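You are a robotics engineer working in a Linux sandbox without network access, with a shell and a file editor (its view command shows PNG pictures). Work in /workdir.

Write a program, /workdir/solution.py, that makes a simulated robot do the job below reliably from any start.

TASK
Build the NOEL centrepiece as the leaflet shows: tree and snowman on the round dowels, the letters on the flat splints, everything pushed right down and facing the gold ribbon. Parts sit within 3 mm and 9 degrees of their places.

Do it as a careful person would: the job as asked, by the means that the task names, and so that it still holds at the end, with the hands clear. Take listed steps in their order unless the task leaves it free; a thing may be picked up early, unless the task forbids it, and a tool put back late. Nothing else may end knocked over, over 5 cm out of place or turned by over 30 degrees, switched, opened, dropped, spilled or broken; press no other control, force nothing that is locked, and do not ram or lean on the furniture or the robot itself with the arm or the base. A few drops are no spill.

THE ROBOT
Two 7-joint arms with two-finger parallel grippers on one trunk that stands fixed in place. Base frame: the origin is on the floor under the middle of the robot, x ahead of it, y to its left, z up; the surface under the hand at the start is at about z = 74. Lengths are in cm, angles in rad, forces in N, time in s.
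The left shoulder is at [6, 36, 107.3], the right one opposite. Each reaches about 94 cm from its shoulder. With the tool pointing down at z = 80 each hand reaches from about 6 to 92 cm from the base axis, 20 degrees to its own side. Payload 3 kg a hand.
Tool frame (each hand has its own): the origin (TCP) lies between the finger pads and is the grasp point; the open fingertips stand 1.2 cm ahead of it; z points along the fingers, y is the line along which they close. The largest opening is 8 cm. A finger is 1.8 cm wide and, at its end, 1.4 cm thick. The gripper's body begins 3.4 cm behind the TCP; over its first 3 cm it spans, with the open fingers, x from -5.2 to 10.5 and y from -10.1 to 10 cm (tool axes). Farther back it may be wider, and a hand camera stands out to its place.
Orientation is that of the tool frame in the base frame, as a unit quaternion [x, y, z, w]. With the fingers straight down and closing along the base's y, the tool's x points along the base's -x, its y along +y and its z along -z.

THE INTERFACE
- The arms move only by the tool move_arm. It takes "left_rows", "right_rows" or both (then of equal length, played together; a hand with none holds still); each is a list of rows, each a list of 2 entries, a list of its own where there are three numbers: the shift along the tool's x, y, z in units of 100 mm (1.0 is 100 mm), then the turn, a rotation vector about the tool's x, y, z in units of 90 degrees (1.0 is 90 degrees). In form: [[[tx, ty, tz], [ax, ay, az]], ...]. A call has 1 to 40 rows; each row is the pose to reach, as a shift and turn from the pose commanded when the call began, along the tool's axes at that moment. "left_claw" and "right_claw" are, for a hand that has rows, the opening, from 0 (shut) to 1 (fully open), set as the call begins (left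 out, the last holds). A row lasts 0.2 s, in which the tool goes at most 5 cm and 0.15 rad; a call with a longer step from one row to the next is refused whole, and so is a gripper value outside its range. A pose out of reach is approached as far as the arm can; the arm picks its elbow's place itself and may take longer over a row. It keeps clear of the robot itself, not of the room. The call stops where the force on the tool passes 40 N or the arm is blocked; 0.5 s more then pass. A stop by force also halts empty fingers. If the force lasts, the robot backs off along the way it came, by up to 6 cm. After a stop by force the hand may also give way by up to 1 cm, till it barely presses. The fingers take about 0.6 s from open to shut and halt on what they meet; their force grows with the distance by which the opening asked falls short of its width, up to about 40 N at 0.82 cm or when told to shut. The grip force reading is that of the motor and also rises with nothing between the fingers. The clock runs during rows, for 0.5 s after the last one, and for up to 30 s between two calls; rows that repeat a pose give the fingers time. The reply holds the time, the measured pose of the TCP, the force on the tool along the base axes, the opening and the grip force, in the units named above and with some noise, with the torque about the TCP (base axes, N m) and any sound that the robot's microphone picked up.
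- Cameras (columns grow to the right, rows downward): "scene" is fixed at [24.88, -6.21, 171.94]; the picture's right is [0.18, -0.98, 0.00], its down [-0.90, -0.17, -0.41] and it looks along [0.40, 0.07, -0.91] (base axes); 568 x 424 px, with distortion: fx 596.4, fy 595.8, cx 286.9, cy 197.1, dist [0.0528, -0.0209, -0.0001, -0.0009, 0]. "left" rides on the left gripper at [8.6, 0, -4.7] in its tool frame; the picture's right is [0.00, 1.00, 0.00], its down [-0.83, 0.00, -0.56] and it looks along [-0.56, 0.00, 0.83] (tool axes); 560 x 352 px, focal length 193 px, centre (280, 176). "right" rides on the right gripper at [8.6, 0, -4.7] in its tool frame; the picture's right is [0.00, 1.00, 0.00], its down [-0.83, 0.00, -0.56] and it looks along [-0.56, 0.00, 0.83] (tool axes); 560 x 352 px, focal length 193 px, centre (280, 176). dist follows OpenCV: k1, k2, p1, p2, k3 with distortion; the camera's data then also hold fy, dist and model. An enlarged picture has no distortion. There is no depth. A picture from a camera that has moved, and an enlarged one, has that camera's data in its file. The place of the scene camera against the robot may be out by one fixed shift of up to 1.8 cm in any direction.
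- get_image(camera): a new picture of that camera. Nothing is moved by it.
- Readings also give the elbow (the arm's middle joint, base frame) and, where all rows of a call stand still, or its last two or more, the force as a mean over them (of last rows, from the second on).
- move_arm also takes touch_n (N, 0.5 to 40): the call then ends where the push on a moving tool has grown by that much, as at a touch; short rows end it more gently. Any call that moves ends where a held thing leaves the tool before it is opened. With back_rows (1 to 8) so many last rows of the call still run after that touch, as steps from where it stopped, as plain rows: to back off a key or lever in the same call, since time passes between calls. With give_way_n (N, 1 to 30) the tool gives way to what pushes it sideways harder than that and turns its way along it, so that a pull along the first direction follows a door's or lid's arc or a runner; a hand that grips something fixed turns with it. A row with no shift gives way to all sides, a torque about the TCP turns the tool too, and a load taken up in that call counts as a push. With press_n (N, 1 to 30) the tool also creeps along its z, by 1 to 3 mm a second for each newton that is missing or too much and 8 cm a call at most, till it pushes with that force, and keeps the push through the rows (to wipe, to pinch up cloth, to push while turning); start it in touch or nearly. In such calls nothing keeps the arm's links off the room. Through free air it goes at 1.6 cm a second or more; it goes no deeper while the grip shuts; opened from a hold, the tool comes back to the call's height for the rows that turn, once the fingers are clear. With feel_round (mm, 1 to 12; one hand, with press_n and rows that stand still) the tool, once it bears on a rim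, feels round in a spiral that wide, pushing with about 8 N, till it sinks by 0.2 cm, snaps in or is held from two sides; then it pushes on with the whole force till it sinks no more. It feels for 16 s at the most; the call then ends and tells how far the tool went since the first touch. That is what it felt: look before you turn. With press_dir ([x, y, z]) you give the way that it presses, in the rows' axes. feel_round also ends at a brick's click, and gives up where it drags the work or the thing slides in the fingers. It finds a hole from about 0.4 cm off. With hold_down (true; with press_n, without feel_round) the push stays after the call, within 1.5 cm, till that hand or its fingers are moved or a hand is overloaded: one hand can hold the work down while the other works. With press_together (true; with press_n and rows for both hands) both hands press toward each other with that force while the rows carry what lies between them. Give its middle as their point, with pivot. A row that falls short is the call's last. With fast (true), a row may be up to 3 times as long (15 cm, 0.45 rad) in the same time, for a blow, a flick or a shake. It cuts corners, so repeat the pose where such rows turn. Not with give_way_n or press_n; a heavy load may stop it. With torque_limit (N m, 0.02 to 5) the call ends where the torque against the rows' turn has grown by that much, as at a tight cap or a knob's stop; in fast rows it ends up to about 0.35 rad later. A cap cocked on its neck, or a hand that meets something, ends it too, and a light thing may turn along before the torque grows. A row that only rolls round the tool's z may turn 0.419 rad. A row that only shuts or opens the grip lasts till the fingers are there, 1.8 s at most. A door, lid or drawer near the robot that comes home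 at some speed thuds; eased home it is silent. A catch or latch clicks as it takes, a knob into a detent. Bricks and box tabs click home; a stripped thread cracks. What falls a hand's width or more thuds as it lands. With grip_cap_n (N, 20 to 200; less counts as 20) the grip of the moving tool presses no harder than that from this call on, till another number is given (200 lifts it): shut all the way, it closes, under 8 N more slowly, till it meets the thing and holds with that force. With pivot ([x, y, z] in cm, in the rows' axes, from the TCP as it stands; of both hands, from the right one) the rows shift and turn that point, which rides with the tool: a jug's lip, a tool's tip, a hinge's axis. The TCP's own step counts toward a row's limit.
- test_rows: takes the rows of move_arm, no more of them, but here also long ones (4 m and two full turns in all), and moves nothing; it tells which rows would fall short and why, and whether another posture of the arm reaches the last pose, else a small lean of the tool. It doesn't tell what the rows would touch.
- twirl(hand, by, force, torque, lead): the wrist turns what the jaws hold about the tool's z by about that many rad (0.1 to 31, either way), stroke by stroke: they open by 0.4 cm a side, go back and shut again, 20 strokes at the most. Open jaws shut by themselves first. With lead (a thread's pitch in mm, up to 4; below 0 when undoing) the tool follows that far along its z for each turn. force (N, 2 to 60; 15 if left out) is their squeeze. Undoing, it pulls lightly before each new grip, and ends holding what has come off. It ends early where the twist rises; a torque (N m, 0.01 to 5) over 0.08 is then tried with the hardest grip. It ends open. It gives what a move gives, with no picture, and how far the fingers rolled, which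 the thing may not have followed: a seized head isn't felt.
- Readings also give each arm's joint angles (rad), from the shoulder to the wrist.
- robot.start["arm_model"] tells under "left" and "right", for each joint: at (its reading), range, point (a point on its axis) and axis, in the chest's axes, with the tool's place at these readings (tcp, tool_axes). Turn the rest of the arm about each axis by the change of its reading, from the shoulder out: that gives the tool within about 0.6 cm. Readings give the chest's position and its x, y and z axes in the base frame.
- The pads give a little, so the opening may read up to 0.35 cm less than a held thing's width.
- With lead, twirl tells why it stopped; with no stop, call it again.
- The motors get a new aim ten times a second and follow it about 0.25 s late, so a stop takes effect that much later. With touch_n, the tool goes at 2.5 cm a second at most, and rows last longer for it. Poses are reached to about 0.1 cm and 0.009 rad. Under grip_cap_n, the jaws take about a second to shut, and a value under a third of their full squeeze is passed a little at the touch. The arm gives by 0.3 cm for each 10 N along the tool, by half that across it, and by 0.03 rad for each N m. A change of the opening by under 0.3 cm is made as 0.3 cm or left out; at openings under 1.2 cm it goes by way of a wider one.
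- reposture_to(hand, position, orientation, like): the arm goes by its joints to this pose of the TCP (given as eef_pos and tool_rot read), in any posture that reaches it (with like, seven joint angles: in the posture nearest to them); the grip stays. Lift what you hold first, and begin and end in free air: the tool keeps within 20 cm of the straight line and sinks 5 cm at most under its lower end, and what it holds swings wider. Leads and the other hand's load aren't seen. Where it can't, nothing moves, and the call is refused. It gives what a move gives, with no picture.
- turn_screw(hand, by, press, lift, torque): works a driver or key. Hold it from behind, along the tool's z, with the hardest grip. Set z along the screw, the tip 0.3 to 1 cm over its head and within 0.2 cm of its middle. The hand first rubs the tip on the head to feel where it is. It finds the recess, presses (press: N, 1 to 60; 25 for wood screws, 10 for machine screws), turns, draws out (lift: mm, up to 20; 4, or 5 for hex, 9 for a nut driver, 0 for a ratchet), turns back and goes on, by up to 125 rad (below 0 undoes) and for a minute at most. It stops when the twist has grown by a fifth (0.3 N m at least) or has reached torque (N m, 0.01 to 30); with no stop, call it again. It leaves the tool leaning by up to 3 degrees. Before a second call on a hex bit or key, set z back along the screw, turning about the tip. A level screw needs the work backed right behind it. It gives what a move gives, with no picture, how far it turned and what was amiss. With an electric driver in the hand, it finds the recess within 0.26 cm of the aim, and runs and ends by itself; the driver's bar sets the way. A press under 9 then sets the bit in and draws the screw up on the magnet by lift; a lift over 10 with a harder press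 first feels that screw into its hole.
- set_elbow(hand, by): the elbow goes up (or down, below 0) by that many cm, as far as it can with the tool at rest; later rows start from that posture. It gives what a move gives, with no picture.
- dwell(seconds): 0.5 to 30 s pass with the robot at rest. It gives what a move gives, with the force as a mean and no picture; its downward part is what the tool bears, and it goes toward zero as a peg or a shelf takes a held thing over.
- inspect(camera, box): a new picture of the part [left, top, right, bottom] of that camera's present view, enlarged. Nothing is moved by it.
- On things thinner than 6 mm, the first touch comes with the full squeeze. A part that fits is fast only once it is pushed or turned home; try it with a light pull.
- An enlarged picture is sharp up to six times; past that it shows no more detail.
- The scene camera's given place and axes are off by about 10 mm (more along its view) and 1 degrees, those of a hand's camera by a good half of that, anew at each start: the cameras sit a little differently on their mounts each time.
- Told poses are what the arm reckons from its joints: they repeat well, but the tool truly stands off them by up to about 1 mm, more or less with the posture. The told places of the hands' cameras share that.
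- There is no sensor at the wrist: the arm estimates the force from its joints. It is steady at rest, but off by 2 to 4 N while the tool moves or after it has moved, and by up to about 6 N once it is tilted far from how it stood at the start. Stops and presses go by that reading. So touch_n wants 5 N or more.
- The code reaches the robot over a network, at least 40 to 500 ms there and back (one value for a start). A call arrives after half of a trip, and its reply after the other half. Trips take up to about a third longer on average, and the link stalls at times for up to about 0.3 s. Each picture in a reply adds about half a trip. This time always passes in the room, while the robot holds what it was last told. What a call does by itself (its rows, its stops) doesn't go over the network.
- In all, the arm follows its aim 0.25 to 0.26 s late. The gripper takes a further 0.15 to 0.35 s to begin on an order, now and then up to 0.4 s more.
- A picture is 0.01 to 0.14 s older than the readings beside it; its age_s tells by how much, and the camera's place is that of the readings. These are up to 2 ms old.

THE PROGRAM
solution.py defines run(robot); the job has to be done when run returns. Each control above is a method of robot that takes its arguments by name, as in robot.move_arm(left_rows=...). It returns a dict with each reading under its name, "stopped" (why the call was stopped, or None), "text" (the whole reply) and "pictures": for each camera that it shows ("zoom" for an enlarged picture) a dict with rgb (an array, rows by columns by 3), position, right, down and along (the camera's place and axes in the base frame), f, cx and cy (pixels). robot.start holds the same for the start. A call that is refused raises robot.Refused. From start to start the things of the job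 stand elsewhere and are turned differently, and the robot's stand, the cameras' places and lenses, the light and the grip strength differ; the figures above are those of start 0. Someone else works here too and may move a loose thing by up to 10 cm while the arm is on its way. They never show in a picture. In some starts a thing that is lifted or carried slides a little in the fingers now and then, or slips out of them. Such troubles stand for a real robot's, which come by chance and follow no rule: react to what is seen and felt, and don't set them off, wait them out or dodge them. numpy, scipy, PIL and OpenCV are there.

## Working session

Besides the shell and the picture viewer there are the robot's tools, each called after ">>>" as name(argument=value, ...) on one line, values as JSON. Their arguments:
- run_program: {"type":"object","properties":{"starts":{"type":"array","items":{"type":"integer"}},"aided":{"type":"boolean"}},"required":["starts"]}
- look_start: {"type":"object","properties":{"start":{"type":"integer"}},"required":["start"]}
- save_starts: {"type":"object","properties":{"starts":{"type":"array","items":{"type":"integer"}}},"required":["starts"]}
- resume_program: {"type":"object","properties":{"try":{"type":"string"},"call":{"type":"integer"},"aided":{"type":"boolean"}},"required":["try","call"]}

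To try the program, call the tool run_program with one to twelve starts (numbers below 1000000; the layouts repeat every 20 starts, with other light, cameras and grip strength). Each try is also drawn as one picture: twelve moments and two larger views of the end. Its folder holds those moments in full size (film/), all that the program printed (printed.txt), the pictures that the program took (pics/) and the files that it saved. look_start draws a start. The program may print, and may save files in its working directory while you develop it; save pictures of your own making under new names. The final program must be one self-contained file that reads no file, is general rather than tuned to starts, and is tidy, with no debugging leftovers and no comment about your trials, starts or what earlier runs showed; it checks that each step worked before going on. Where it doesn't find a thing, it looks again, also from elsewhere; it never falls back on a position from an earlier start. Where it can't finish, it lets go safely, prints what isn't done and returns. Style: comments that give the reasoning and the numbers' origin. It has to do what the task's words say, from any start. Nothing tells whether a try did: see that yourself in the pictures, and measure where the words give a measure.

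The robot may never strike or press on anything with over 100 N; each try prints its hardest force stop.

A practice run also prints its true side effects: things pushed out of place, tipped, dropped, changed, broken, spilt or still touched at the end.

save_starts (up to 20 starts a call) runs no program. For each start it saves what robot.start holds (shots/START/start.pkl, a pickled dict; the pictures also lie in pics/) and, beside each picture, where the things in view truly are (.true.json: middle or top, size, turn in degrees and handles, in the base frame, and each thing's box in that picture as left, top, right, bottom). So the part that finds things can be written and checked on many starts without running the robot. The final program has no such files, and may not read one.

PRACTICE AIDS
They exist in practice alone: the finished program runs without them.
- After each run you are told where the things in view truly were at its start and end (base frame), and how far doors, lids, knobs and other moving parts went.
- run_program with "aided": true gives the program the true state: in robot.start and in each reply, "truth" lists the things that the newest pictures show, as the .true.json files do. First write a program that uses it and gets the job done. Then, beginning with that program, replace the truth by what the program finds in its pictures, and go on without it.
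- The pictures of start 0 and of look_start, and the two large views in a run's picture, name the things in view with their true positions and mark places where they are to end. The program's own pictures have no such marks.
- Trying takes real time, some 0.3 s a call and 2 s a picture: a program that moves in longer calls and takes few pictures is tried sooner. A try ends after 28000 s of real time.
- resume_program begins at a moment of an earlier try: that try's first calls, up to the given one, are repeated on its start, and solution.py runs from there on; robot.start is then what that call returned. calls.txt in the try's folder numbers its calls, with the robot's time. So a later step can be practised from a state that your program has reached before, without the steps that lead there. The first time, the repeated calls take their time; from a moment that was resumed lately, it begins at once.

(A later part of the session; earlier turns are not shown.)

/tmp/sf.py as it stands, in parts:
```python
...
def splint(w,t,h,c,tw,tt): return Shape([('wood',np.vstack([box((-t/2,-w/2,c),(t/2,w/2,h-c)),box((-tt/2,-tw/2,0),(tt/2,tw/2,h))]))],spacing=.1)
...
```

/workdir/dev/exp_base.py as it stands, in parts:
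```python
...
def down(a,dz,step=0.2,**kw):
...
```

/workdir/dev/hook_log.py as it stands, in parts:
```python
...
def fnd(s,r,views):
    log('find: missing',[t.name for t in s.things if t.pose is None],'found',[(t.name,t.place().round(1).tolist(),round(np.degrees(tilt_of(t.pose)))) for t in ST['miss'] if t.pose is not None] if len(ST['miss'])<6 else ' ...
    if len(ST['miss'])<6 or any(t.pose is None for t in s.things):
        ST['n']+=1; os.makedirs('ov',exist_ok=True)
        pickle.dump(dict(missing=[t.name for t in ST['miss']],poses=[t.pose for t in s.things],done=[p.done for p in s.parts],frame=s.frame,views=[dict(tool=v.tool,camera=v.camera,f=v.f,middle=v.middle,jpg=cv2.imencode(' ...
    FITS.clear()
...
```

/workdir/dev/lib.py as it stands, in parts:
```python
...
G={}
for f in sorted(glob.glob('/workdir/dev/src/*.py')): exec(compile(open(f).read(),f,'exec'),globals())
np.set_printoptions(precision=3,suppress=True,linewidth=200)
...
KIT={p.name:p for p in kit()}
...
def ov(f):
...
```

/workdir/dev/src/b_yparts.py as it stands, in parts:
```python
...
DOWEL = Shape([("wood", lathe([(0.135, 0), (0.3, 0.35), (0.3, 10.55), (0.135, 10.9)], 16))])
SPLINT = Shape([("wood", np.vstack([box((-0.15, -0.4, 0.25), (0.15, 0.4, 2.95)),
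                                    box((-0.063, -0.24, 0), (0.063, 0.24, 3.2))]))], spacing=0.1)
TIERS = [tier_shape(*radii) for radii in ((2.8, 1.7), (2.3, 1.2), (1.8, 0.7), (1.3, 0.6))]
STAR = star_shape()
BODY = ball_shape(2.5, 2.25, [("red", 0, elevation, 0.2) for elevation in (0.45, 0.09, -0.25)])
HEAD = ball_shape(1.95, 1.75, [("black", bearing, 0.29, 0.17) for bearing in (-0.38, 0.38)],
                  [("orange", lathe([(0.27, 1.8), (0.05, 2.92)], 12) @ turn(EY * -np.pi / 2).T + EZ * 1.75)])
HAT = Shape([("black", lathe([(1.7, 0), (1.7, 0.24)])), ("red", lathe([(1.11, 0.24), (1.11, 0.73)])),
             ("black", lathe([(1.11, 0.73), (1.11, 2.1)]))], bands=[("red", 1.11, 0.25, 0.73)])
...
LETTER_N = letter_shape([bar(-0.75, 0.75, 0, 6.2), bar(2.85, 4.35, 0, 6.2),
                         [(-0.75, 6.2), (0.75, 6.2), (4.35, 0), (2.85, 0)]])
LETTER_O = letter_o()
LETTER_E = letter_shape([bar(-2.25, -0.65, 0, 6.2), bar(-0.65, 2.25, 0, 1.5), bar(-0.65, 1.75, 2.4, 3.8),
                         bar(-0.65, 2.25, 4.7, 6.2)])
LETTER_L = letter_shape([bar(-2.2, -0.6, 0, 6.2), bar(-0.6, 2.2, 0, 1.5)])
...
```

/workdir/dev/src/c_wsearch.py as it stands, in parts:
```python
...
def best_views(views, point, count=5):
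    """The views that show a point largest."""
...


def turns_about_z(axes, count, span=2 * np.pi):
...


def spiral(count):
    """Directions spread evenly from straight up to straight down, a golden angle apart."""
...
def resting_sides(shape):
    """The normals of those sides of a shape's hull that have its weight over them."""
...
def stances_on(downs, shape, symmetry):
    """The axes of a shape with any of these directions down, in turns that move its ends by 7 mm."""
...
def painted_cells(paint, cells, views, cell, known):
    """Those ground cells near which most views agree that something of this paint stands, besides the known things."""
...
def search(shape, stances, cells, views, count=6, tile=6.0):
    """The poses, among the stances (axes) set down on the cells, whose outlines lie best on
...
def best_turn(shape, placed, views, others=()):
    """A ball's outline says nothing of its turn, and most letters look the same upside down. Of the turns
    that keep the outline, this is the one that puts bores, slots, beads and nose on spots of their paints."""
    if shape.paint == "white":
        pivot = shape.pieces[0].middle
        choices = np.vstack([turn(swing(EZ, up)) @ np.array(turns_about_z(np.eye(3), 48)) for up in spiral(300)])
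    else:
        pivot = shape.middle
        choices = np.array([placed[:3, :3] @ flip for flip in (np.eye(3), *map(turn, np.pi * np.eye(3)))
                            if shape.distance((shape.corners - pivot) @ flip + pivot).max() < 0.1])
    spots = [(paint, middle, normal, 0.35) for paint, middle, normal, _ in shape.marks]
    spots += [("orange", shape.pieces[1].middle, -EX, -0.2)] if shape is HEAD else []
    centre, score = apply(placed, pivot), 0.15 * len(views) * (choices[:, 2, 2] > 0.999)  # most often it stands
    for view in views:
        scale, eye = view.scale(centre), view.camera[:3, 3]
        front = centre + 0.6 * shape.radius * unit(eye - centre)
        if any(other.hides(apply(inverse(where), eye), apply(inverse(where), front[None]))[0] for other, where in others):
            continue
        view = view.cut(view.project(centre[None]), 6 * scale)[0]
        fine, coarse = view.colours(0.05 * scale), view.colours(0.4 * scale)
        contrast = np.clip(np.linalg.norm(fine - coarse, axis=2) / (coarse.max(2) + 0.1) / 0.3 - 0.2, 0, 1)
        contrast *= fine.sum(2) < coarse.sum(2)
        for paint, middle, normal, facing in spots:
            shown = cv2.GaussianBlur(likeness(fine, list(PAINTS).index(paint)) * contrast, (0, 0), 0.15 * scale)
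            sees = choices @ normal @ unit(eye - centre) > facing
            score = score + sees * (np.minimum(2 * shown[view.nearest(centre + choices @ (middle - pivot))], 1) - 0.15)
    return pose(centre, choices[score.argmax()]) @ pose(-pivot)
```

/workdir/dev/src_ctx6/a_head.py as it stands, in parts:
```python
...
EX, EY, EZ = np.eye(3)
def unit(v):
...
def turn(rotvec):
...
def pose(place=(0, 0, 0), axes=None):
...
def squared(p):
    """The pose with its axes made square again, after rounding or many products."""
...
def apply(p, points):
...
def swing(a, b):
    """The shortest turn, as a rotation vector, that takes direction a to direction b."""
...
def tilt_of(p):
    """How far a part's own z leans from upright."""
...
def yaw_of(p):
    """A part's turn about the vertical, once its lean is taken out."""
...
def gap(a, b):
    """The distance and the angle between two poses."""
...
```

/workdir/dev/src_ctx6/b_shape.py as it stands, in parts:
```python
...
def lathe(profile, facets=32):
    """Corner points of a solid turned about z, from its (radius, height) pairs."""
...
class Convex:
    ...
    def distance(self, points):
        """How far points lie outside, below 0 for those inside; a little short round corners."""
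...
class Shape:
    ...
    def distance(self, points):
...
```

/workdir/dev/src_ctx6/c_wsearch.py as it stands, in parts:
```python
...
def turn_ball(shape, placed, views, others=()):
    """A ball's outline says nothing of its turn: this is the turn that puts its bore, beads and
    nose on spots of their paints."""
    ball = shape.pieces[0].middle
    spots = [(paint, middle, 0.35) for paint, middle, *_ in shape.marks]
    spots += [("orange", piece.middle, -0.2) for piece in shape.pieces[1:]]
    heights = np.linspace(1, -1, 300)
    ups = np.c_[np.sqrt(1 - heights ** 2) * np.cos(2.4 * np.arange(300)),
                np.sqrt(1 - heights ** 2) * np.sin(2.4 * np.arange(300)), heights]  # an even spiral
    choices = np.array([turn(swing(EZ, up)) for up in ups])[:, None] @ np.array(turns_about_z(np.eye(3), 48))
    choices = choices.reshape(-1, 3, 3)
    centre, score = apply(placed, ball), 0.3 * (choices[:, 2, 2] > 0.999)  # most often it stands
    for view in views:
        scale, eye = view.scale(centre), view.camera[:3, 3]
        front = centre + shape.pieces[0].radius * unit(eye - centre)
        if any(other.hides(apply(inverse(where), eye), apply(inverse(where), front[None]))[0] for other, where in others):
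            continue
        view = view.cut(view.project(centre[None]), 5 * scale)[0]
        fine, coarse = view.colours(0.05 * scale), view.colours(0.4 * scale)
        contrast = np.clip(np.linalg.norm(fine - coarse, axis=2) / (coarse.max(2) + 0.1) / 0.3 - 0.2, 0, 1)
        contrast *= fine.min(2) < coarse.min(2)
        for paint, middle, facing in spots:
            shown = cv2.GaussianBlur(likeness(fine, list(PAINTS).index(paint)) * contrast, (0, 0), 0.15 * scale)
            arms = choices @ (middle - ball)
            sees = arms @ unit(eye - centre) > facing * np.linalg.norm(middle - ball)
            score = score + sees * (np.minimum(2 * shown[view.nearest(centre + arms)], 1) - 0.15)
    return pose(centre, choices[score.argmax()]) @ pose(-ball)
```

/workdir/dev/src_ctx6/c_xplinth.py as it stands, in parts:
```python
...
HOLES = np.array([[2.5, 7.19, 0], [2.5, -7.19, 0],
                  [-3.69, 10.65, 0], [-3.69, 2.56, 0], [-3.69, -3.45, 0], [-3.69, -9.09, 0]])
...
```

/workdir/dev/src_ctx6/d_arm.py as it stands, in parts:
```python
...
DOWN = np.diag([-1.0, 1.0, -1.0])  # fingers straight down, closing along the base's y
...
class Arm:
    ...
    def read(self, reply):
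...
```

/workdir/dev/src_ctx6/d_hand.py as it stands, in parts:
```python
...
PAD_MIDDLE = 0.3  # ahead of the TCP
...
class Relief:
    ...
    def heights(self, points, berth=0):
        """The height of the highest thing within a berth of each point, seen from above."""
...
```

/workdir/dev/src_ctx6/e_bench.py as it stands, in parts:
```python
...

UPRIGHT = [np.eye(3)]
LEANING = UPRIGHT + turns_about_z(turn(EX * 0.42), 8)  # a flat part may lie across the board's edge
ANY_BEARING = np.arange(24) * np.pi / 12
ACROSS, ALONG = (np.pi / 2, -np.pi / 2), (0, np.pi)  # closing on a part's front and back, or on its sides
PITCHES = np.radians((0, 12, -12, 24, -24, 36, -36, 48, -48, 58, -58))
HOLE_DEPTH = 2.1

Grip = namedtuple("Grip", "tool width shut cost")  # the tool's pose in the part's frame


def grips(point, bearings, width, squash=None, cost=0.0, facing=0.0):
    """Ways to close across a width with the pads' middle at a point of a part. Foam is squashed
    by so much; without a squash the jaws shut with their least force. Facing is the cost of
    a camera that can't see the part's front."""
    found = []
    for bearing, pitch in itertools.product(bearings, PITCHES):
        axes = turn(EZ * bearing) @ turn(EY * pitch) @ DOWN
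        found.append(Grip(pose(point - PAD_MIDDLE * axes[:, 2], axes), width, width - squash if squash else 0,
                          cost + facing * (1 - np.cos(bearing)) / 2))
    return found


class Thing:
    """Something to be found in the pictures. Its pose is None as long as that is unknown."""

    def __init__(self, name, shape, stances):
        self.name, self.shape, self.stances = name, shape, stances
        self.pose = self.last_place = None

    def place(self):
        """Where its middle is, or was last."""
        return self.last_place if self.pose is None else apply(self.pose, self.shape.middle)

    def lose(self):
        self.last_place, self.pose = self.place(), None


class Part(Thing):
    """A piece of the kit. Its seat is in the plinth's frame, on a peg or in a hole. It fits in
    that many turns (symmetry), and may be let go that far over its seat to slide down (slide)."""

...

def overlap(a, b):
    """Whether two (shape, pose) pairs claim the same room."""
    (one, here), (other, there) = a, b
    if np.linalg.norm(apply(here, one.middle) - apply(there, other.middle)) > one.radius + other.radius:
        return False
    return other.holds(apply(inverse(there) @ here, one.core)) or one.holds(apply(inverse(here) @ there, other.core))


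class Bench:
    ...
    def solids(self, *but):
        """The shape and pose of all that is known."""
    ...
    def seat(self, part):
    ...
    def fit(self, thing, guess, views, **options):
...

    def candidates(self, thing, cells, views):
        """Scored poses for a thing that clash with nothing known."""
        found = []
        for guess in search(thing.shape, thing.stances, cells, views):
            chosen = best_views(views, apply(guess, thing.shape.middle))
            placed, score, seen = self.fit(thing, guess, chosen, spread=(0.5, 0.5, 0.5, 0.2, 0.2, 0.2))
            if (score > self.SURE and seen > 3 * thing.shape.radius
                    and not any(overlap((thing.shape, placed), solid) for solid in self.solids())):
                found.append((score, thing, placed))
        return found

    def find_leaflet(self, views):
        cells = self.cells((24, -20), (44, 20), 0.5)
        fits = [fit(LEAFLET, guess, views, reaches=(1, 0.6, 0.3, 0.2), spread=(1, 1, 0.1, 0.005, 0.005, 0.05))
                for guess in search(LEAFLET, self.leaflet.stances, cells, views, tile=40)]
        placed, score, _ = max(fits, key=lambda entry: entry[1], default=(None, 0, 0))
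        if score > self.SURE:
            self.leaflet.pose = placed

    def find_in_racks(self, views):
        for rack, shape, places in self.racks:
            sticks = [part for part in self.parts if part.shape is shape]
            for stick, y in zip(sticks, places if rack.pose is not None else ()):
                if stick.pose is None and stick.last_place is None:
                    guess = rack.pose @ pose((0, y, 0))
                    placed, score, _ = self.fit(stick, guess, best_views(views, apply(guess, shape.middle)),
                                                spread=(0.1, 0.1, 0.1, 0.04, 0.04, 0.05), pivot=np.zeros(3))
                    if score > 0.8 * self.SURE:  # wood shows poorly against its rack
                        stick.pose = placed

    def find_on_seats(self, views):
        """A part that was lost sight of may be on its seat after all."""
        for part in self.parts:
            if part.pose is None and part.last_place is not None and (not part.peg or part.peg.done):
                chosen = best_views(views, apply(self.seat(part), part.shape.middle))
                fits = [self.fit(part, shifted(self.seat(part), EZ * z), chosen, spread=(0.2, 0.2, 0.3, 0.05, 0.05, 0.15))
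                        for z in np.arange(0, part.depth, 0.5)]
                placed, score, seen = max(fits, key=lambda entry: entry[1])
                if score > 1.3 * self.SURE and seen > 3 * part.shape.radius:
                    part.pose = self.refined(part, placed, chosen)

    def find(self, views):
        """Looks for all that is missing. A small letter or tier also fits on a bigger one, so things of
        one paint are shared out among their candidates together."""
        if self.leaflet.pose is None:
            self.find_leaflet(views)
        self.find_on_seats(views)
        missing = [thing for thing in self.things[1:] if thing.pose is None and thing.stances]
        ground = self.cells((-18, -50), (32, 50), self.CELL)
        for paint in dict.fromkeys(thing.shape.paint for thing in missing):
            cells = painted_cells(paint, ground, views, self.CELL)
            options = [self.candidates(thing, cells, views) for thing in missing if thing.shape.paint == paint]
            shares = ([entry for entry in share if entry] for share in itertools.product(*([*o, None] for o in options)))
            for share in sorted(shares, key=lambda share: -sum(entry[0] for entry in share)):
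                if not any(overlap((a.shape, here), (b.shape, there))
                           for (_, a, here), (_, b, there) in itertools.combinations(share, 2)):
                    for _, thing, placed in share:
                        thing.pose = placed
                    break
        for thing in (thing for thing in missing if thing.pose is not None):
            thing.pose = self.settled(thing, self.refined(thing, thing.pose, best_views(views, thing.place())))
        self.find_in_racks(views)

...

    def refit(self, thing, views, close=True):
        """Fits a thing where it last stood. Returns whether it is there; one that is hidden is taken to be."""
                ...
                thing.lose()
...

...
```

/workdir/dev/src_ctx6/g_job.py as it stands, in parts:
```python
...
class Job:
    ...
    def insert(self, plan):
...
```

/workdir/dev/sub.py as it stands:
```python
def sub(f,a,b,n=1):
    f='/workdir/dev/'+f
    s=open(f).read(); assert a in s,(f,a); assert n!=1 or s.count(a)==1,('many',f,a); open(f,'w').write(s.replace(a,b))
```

```bash
cd /workdir/dev; python3 - <<'EOF'
import sys; sys.path.insert(0,'/workdir/dev')
from sub import sub
f='src/c_wsearch.py'
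sub(f,"contrast *= fine.sum(2) < coarse.sum(2)","contrast *= fine.min(2) < coarse.min(2)")
sub(f,"front = centre + 0.6 * shape.radius * unit(eye - centre)","front = centre + shape.radius * unit(eye - centre)")
sub(f,'''    if shape.paint == "white":
        pivot = shape.pieces[0].middle
        choices = np.vstack([turn(swing(EZ, up)) @ np.array(turns_about_z(np.eye(3), 48)) for up in spiral(300)])
    else:
        pivot = shape.middle
        choices = np.array([placed[:3, :3] @ flip for flip in (np.eye(3), *map(turn, np.pi * np.eye(3)))
                            if shape.distance((shape.corners - pivot) @ flip + pivot).max() < 0.1])
''','''    if shape.paint == "white":
        pivot, spins = shape.pieces[0].middle, np.array(turns_about_z(np.eye(3), 48))
        choices = [axes for up in spiral(300) for axes in turn(swing(EZ, up)) @ spins]
    else:
        pivot = shape.middle
        choices = [placed[:3, :3] @ flip for flip in map(turn, np.pi * np.eye(3))
                   if shape.distance((shape.corners - pivot) @ flip + pivot).max() < 0.1]
    choices = np.array([placed[:3, :3], *choices])
''')
sub(f,"(choices[:, 2, 2] > 0.999)","(choices[:, 2, 2] > 0.995)")

f='src/e_bench.py'
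s=open(f).read()
a=s.index('UPRIGHT = '); b=s.index('def overlap')
s=s[:a]+'''UPRIGHT = [np.eye(3)]
LEANING = UPRIGHT + turns_about_z(turn(EX * 0.42), 8)  # a flat part may lie across the board's edge
ALL_ROUND = np.arange(24) * np.pi / 12
ACROSS, ALONG = (np.pi / 2, -np.pi / 2), (0, np.pi)  # closing on a part's front and back, or on its sides
PITCHES = np.radians((0, 12, -12, 24, -24, 36, -36, 48, -48, 58, -58))
HOLE_DEPTH = 2.1

Grip = namedtuple("Grip", "tool width shut cost")  # the tool's pose in the part's frame


def grips(point, bearings, width, squash=None, cost=0.0, facing=0.0, pitches=PITCHES, short=0.0):
    """Ways to close across a width with the pads' middle at a point of a part, or so far short of it.
    Foam is squashed by so much; without a squash the jaws shut with their least force. Facing
    is the cost of a camera that can't see the part's front."""
    found = []
    for bearing, pitch in itertools.product(bearings, pitches):
        axes = turn(EZ * bearing) @ turn(EY * pitch) @ DOWN
        found.append(Grip(pose(point - (PAD_MIDDLE + short) * axes[:, 2], axes), width, width - squash if squash else 0,
                          cost + facing * (1 - np.cos(bearing)) / 2))
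    return found


def any_way(point, bearings, width, squash=None, cost=0.0, short=0.0):
    """Grips from all round their closing line, for a part that has fallen."""
    return grips(point, bearings, width, squash, cost, pitches=ALL_ROUND, short=short)


class Thing:
    """Something to be found in the pictures. Its pose is None as long as that is unknown."""

    def __init__(self, name, shape, stances):
        self.name, self.shape, self.stances = name, shape, stances
        self.pose = self.last_place = None
        self.mirages = []  # poses that didn't bear a closer look

    def place(self):
        """Where its middle is, or was last."""
        return self.last_place if self.pose is None else apply(self.pose, self.shape.middle)

    def lose(self):
        self.last_place, self.pose = self.place(), None


class Part(Thing):
    """A piece of the kit. Its seat is in the plinth's frame, on a peg or in a hole. It fits in
    that many turns (symmetry), and may be let go that far over its seat to slide down (slide).
    Its grips serve to seat it, its spare grips only to take it up and pass it on."""

    def __init__(self, name, shape, stances, symmetry, holds, spares, seat, peg=None, slide=0.0, foam=True):
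        super().__init__(name, shape, stances)
        self.symmetry, self.grips, self.spares, self.seat = symmetry, holds, spares, np.asarray(seat, float)
        self.peg, self.slide, self.foam = peg, slide, foam
        self.height, self.ball = shape.corners[:, 2].max(), shape.paint == "white"
        # How far it travels from its first touch of the peg or the hole to its seat.
        self.depth = peg.seat[2] + peg.height - self.seat[2] if peg else HOLE_DEPTH
        self.done = self.moved = False
        self.origin = None  # where it last stood
        self.tries = self.misses = 0

    def turns(self, placed):
        """The poses that look the same as this one."""
        return [pose(placed[:3, 3], placed[:3, :3] @ axes) for axes in turns_about_z(np.eye(3), self.symmetry)]

    def fallen(self):
        return tilt_of(self.pose) > 0.6


def tier(name, shape, level, dowel):
    # The pads have to reach the rim, which is only 0.7 high. A deep squash squeezes big round
    # parts out sideways, so these get about 3 N. The palm meets the dowel before the lower tiers
    # are down: once they are 1.5 cm on, they slide the rest.
    width = 2 * shape.corners[:, 0].max()
    squash = min(0.18 * width, 0.8) if width > 3 else None
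    holds = grips(EZ * 1.2, ALL_ROUND, width, squash) + grips(EZ * 1.45, ALL_ROUND, width, squash, 0.5)
    spares = any_way(EZ * 0.1, ALL_ROUND, width, squash or 0.5)
    return Part(name, shape, LEANING, 24, holds, spares, HOLES[0] + EZ * level, dowel, slide=7.3 - level)


def letter(name, shape, symmetry, splint, tops, sides):
    """A letter is seated by its faces near one of its tops. By its sides (middle, height, width) it holds
    only with a squash that shortens its slot too much, unless they are close together."""
    holds = [grip for u in tops for z in (5.3, 5.8) for grip in grips((0, -u, z), ACROSS, 2.0, 0.25, 0.2 * abs(u) + z - 5.3)]
    spares = [grip for y, z in np.unique(shape.core[:, 1:].round(), axis=0) if z < 3
              for grip in any_way((0, y, z), ACROSS, 2.0, 0.25)]
    for u, z, width in sides:
        holds += grips((0, -u, z), ALONG, width, 0.22, 0.6) if width < 3 else []
        spares += any_way((0, -u, z), ALONG, width, 0.85 if width > 3 else 0.22, 0.3, short=0.3)
    stances = turns_about_z(np.eye(3), 30 // symmetry, 2 * np.pi / symmetry)
    return Part(name, shape, stances, symmetry, holds, spares, splint.seat + EZ * HOLE_DEPTH, splint)


def stick(name, shape, symmetry, holds, width, heights, hole, slide):
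    """Where it lies, the fingertips stop over it and feel the rest of their way down."""
    spares = [grip for z in heights for grip in grips(EZ * z, ALONG, width, pitches=ACROSS, short=1.05)]
    return Part(name, shape, [], symmetry, holds, spares, hole - EZ * HOLE_DEPTH, slide=slide, foam=False)


def kit():
    """The parts in the leaflet's order. Among the splints and the letters that is free: the palm
    has no room beside the snowman, so the splint and the letter there are held by their sides,
    which needs an empty rack for the one and no neighbour for the other."""
    dowels = [stick(f"the {name}'s dowel", DOWEL, 24, grips(EZ * 8.8, ALL_ROUND, 0.6), 0.6, (3.5, 5, 2), hole, 0.5)
              for name, hole in zip(("tree", "snowman"), HOLES)]
    splint_holds = grips(EZ * 3.0, ACROSS, 0.3) + grips(EZ * 3.0, ALONG, 0.8, cost=0.8)
    n, o, e, l = (stick(f"the {name}'s splint", SPLINT, 2, splint_holds, 0.8, (0.4,), hole, 0.6)
                  for name, hole in zip("NOEL", HOLES[2:]))
    tiers = [tier(f"the {size} tier", shape, 2 * k, dowels[0])
             for k, (size, shape) in enumerate(zip(("largest", "large", "small", "smallest"), TIERS))]
    star = Part("the star", STAR, turns_about_z(np.eye(3), 12, np.pi), 2,
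                [grip for y, z in ((0, 3.2), (0, 3.7), (0.7, 3.4), (-0.7, 3.4))
                 for grip in grips((0, y, z), ACROSS, 1.0, cost=abs(y) + z - 3.2)],
                any_way(EZ * 0.7, ALONG, 2.24, short=0.35) + any_way(EZ * 0.2, ACROSS, 2.0, cost=0.3),
                HOLES[0] + EZ * 8, dowels[0], foam=False)
    body, head = (Part(name, shape, UPRIGHT, 1, grips(EZ * height, bearings, width, 1.0, facing=0.8),
                       any_way(EZ * height, bearings, width, 1.0), HOLES[1] + EZ * level, dowels[1], slide=slide)
                  for name, shape, height, width, bearings, level, slide in (
                      ("the body", BODY, 2.25, 5.0, ALL_ROUND, 0, 4.0),
                      ("the head", HEAD, 1.75, 3.9, ALL_ROUND[abs(np.sin(ALL_ROUND)) < 0.72], 4.5, 0.5)))  # clear of the nose
    hat = Part("the hat", HAT, LEANING, 24,
               grips(EZ * 1.4, ALL_ROUND, 2.22) + grips(EZ * 1.7, ALL_ROUND, 2.22, cost=0.3),
               any_way(EZ * -0.25, ALL_ROUND, 3.4, 0.7) + any_way(EZ * 1.6, ALL_ROUND, 2.22, cost=0.2),
               HOLES[1] + EZ * 8, dowels[1])
    return [*dowels, *tiers, star, body, head, hat, o, n, e, l,
            letter("the N", LETTER_N, 1, n, (0, 3.6), ((1.8, 5.0, 5.1), (1.8, 1.5, 5.1))),
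            letter("the L", LETTER_L, 1, l, (-1.4,), ((-1.4, 5.2, 1.6), (0, 0.75, 4.4), (-1.4, 2.6, 1.6))),
            letter("the O", LETTER_O, 2, o, (0, -0.8, 0.8), ((0, 4.0, 5.1), (0, 2.2, 5.1))),
            letter("the E", LETTER_E, 1, e, (0, -1.35, 1.35), ((0, 5.3, 4.5), (0, 0.75, 4.5)))]


'''+s[b:]
a=s.index('    def candidates('); b=s.index('    def find_leaflet')
s=s[:a]+'''    def rests(self, shape, placed, relief):
        """Whether a shape lies on what is under it, with its weight between the points that bear."""
        points = apply(placed, shape.skin)
        gaps = points[:, 2] - relief.heights(points, 0.125)
        bearing = points[gaps < max(gaps.min(), -0.2) + 0.25] - points.mean(0)
        return gaps.min() < 0.5 and (bearing @ lathe([(1, 0)], 12).T).max(0).min() > -0.15

    def candidates(self, thing, cells, views, any_lean):
        """Scored poses for a thing that clash with nothing known. A part that has gone from
        where it was may have fallen on any side, or even against something."""
        shape, kinds, relief, found = thing.shape, [thing.stances], self.relief(), []
        if thing in self.parts and thing.last_place is not None and not thing.ball:
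            kinds.append(stances_on(spiral(80) if any_lean else resting_sides(shape), shape, thing.symmetry))
        for guess in (guess for stances in kinds for guess in search(shape, stances, cells, views)):
            chosen = best_views(views, apply(guess, shape.middle))
            placed, score, seen = self.fit(thing, guess, chosen, spread=(0.5, 0.5, 0.5, 0.2, 0.2, 0.2))
            score -= 0.15 * (not self.rests(shape, placed, relief))
            if (score > self.SURE and seen > 3 * shape.radius
                    and not any(overlap((shape, placed), solid) for solid in self.solids())
                    and not any(np.linalg.norm(apply(placed, shape.middle) - place) < 1 for place in thing.mirages)):
                found.append((score, thing, placed))
        return found

'''+s[b:]
a=s.index('    def find_in_racks('); b=s.index('    def find_on_seats')
s=s[:a]+'''    def find_in_racks(self, views):
        for rack, shape, places in self.racks:
            sticks = [part for part in self.parts if part.shape is shape]
            for guess in (rack.pose @ pose((0, y, 0)) for y in places if rack.pose is not None):
                missing = next((part for part in sticks if part.pose is None), None)
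                if missing and not any(part.pose is not None and overlap((shape, guess), (shape, part.pose)) for part in sticks):
                    placed, score, _ = self.fit(missing, guess, best_views(views, apply(guess, shape.middle)),
                                                spread=(0.1, 0.1, 0.1, 0.04, 0.04, 0.05), pivot=np.zeros(3))
                    if score > self.SURE:
                        missing.pose = placed

'''+s[b:]
a=s.index('    def find(self'); b=s.index('    def refit(')
s=s[:a]+'''    def find(self, views, any_lean=False):
        """Looks for all that is missing. A small letter or tier also fits on a bigger one, so things of
        one paint are shared out among their candidates together."""
        if self.leaflet.pose is None:
            self.find_leaflet(views)
        # Whatever moved one thing may have moved others.
        for thing in self.things[1:]:
            if thing.pose is not None and thing.stances and not getattr(thing, "done", False):
                self.refit(thing, best_views(views, thing.place()), False)
        self.find_on_seats(views)
        self.find_in_racks(views)
        missing = [thing for thing in self.things[1:] if thing.pose is None and (thing.stances or thing.last_place is not None)]
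        ground = self.cells((-18, -50), (32, 50), self.CELL)
        for paint in dict.fromkeys(thing.shape.paint for thing in missing):
            cells = painted_cells(paint, ground, views, self.CELL, self.solids())
            options = [self.candidates(thing, cells, views, any_lean) for thing in missing if thing.shape.paint == paint]
            shares = ([entry for entry in share if entry] for share in itertools.product(*([*o, None] for o in options)))
            for share in sorted(shares, key=lambda share: -sum(entry[0] for entry in share)):
                if not any(overlap((a.shape, here), (b.shape, there))
                           for (_, a, here), (_, b, there) in itertools.combinations(share, 2)):
                    for _, thing, placed in share:
                        thing.pose = placed
                    break
        for thing in (thing for thing in missing if thing.pose is not None):
            thing.pose = self.settled(thing, self.refined(thing, thing.pose, best_views(views, thing.place()))[0])
        self.find_in_racks(views)

    def refined(self, thing, placed, views):
        """A pose that is nearly right, fitted closely, and its score."""
        if thing.shape.paint in ("white", "red"):
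            placed = best_turn(thing.shape, placed, views, self.solids(thing))
        return self.fit(thing, placed, views, reaches=(0.25, 0.15, 0.1), spread=(0.2, 0.2, 0.2, 0.1, 0.1, 0.1), slack=0.03)[:2]

    @staticmethod
    def settled(thing, placed):
        """A thing that seems to lean by under 7 degrees stands upright. A round one that doesn't
        is taken to have its y axis level, as its grips are laid out from there."""
        axes, up = placed[:3, :3], placed[:3, 2]
        if tilt_of(placed) < 0.12:
            axes = turn(EZ * yaw_of(placed))
        elif getattr(thing, "symmetry", 1) > 2:
            level = unit(np.cross(EZ, up + 1e-6 * EX))
            axes = np.c_[np.cross(level, up), level, up]
        return squared(pose(apply(placed, thing.shape.middle), axes) @ pose(-thing.shape.middle))

'''+s[b:]
s=s.replace("part.pose = self.refined(part, placed, chosen)","part.pose = self.refined(part, placed, chosen)[0]")
open(f,'w').write(s)
EOF
cat > /tmp/t3.py <<'EOF'
import sys; sys.path.insert(0,'/workdir/dev')
from lib import *
for n,p in KIT.items():
    if 'splint' in n and 'N' not in n or "snowman's" in n: continue
    r=resting_sides(p.shape); st=stances_on(r,p.shape,p.symmetry)
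    print(n,len(p.grips),len(p.spares),len(r),len(st),len(stances_on(spiral(80),p.shape,p.symmetry)),np.unique(np.round([-a[2] for a in st],2)+0,axis=0).tolist() if not p.ball else '')
EOF
python3 /tmp/t3.py
```

```text
the tree's dowel 264 12 18 51 639 [[-0.98, -0.2, 0.0], [0.0, 0.0, -1.0], [0.0, 0.0, 1.0]]
the largest tier 528 576 2 2 353 [[0.0, 0.0, -1.0], [0.0, 0.0, 1.0]]
the large tier 528 576 34 24 288 [[-0.74, -0.07, 0.67], [0.0, 0.0, -1.0], [0.0, 0.0, 1.0]]
the small tier 528 576 66 38 236 [[-1.0, -0.1, 0.0], [-0.74, -0.07, 0.67], [0.0, 0.0, -1.0], [0.0, 0.0, 1.0]]
the smallest tier 528 576 34 17 197 [[-0.86, -0.08, 0.5], [0.0, 0.0, -1.0], [0.0, 0.0, 1.0]]
the star 88 96 9 88 1232 [[-0.99, -0.08, 0.11], [0.0, -0.97, -0.25], [0.0, -0.59, 0.81], [0.0, 0.0, -1.0]]
the body 264 576 242 4462 1840 
the head 154 336 225 3586 1760 
the hat 528 1152 34 20 236 [[-0.95, -0.09, 0.3], [0.0, 0.0, -1.0], [0.0, 0.0, 1.0]]
the N's splint 44 4 6 60 840 [[-1.0, 0.0, 0.0], [0.0, -1.0, 0.0], [0.0, 0.0, -1.0], [0.0, 0.0, 1.0]]
the N 88 288 6 222 2960 [[-1.0, 0.0, 0.0], [0.0, -1.0, 0.0], [0.0, 0.0, -1.0], [0.0, 0.0, 1.0], [0.0, 1.0, 0.0], [1.0, 0.0, 0.0]]
the L 88 432 6 210 2800 [[-1.0, 0.0, 0.0], [0.0, -0.86, 0.51], [0.0, 0.0, -1.0], [0.0, 0.0, 1.0], [0.0, 1.0, 0.0], [1.0, 0.0, 0.0]]
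the O 132 480 6 128 1792 [[-1.0, 0.0, 0.0], [0.0, -1.0, 0.0], [0.0, 0.0, -1.0], [0.0, 0.0, 1.0]]
the E 132 384 6 216 2880 [[-1.0, 0.0, 0.0], [0.0, -1.0, 0.0], [0.0, 0.0, -1.0], [0.0, 0.0, 1.0], [0.0, 1.0, 0.0], [1.0, 0.0, 0.0]]
```

```bash
cd /workdir/dev; python3 - <<'EOF'
import sys; sys.path.insert(0,'/workdir/dev')
from sub import sub
f='src/e_bench.py'
s=open(f).read()
a=s.index('    def candidates('); b=s.index('    def find_leaflet')
s=s[:a]+'''    def guesses(self, thing, cells, views):
        """Rough poses, in batches from the likely to the unlikely. A part that has gone from where it was
        may have fallen on any side, or against something, and seldom lands far off."""
        shape, standing = thing.shape, search(thing.shape, thing.stances, cells, views)
        if thing not in self.parts or thing.last_place is None or thing.ball:
            yield standing
            return
        near = np.linalg.norm((cells - thing.last_place)[:, :2], axis=1) < 18
        lying = stances_on(resting_sides(shape), shape, thing.symmetry)
        yield standing + search(shape, lying, cells[near], views)
        yield search(shape, stances_on(spiral(80), shape, thing.symmetry), cells[near], views)
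        yield search(shape, lying, cells[~near], views)

    def candidates(self, thing, cells, views):
        """Scored poses for a thing that clash with nothing known."""
        shape, relief, found = thing.shape, self.relief(), []
        for batch in self.guesses(thing, cells, views):
            for guess in batch:
                chosen = best_views(views, apply(guess, shape.middle))
                placed, score, seen = self.fit(thing, guess, chosen, spread=(0.5, 0.5, 0.5, 0.2, 0.2, 0.2))
                score -= 0.15 * (not self.rests(shape, placed, relief))
                if (score > self.SURE and seen > 3 * shape.radius
                        and not any(overlap((shape, placed), solid) for solid in self.solids())
                        and not any(np.linalg.norm(apply(placed, shape.middle) - place) < 1 for place in thing.mirages)):
                    found.append((score, thing, placed))
            if any(entry[0] > 1.6 * self.SURE for entry in found):
                break
        return sorted(found, key=lambda entry: -entry[0])[:6]

'''+s[b:]
s=s.replace("def find(self, views, any_lean=False)","def find(self, views)").replace("self.candidates(thing, cells, views, any_lean)","self.candidates(thing, cells, views)")
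s=s.replace("self.mirages = []  # poses that didn't bear a closer look","self.mirages = []  # places where it seemed to be, until a closer look")
open(f,'w').write(s)
EOF
cat > evalfind.py <<'EOF'
# re-runs find on saved find pkls
from lib import *
import time
for f in sys.argv[1:]:
    d=ov(f); b=d['bench']
    old={t.name:t.pose for t in b.things}
    for n in d['missing']:
        t=d['T'][n]; t.last_place=t.place() if t.pose is not None else np.mean([v.tool[:3,3] for v in d['views']],0); t.pose=None
    known=[t for t in b.things if t.pose is not None]
    t0=time.process_time(); b.find(d['views'])
    print(f[-32:],'cpu %.0f'%(time.process_time()-t0),'lost',[t.name for t in known if t.pose is None or gap(t.pose,old[t.name])[0]>.2])
    for n in d['missing']:
        t=d['T'][n]
        if t.pose is None: print('   ',n,'NOT FOUND',old[n] is None)
        else: print('   ',n,t.place().round(1),'up',t.pose[:3,2].round(2),'score %.2f'%b.refined(t,t.pose,best_views(d['views'],t.place()))[1],'was',old[n] is not None and apply(old[n],t.shape.middle).round(1))
EOF
for r in 037_start26 037_start29 037_start32 037_start23 037_start21 037_start25 030_start4; do echo $r; grep "find:" ../runs/$r/log.txt | cut -c1-170 | head -5; ls ../runs/$r/ov/*find.pkl | xargs -n1 basename | tr '\n' ' '; echo; done
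```

```text
037_start26
 100   117 find: missing [] found  cpu 57
 800  1117 find: missing ["the L's splint"] found [] cpu 0
 826  1146 find: missing ["the L's splint"] found [] cpu 0
 852  1176 find: missing ["the L's splint"] found [] cpu 0
 876  1204 find: missing ["the L's splint"] found [] cpu 0
144_find.pkl 145_find.pkl 146_find.pkl 147_find.pkl 148_find.pkl 149_find.pkl 150_find.pkl 151_find.pkl 152_find.pkl 153_find.pkl 154_find.pkl 155_find.pkl 
037_start29
 100   123 find: missing ['the smallest tier'] found  cpu 57
 126   183 find: missing ['the smallest tier'] found [] cpu 1
 152   216 find: missing [] found [('the smallest tier', [42.7, 8.8, 75.9], 0)] cpu 2
 307   434 find: missing [] found [('the largest tier', [44.2, -1.9, 79.8], 0)] cpu 3
 366   521 find: missing ["the tree's dowel"] found [] cpu 0
001_find.pkl 002_find.pkl 003_find.pkl 031_find.pkl 039_find.pkl 040_find.pkl 041_find.pkl 042_find.pkl 043_find.pkl 044_find.pkl 045_find.pkl 046_find.pkl 047_find.pkl 048_find.pkl 049_find.pkl 050_find.pkl 
037_start32
  98   120 find: missing [] found  cpu 57
 895  1367 find: missing ["the N's splint"] found [] cpu 0
 919  1398 find: missing ["the N's splint"] found [] cpu 0
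 945  1431 find: missing ["the N's splint"] found [] cpu 0
 971  1464 find: missing ["the N's splint"] found [] cpu 0
163_find.pkl 164_find.pkl 165_find.pkl 166_find.pkl 167_find.pkl 168_find.pkl 169_find.pkl 170_find.pkl 171_find.pkl 172_find.pkl 173_find.pkl 174_find.pkl 
037_start23
  98    82 find: missing [] found  cpu 53
 363   396 find: missing [] found [('the smallest tier', [63.4, 25.2, 75.5], 24)] cpu 2
052_find.pkl 
037_start21
 100    94 find: missing [] found  cpu 61
 379   454 find: missing [] found [('the smallest tier', [30.9, 21.6, 75.8], 0)] cpu 2
055_find.pkl 
037_start25
 100    98 find: missing [] found  cpu 55
 357   438 find: missing [] found [('the small tier', [37.2, 36.7, 75.8], 0)] cpu 1
047_find.pkl 
030_start4
1027  1259 find: missing [] found [('the L', [52.6, -31.3, 77.9], 0)] cpu 2
1154  1396 find: missing ['the L'] found [] cpu 3
1182  1424 find: missing ['the L'] found [] cpu 2
1210  1452 find: missing ['the L'] found [] cpu 3
1238  1480 find: missing ['the L'] found [] cpu 3
034_find.pkl 052_find.pkl 053_find.pkl 054_find.pkl 055_find.pkl 056_find.pkl 057_find.pkl 058_find.pkl 059_find.pkl 060_find.pkl 061_find.pkl 062_find.pkl 063_find.pkl 
```

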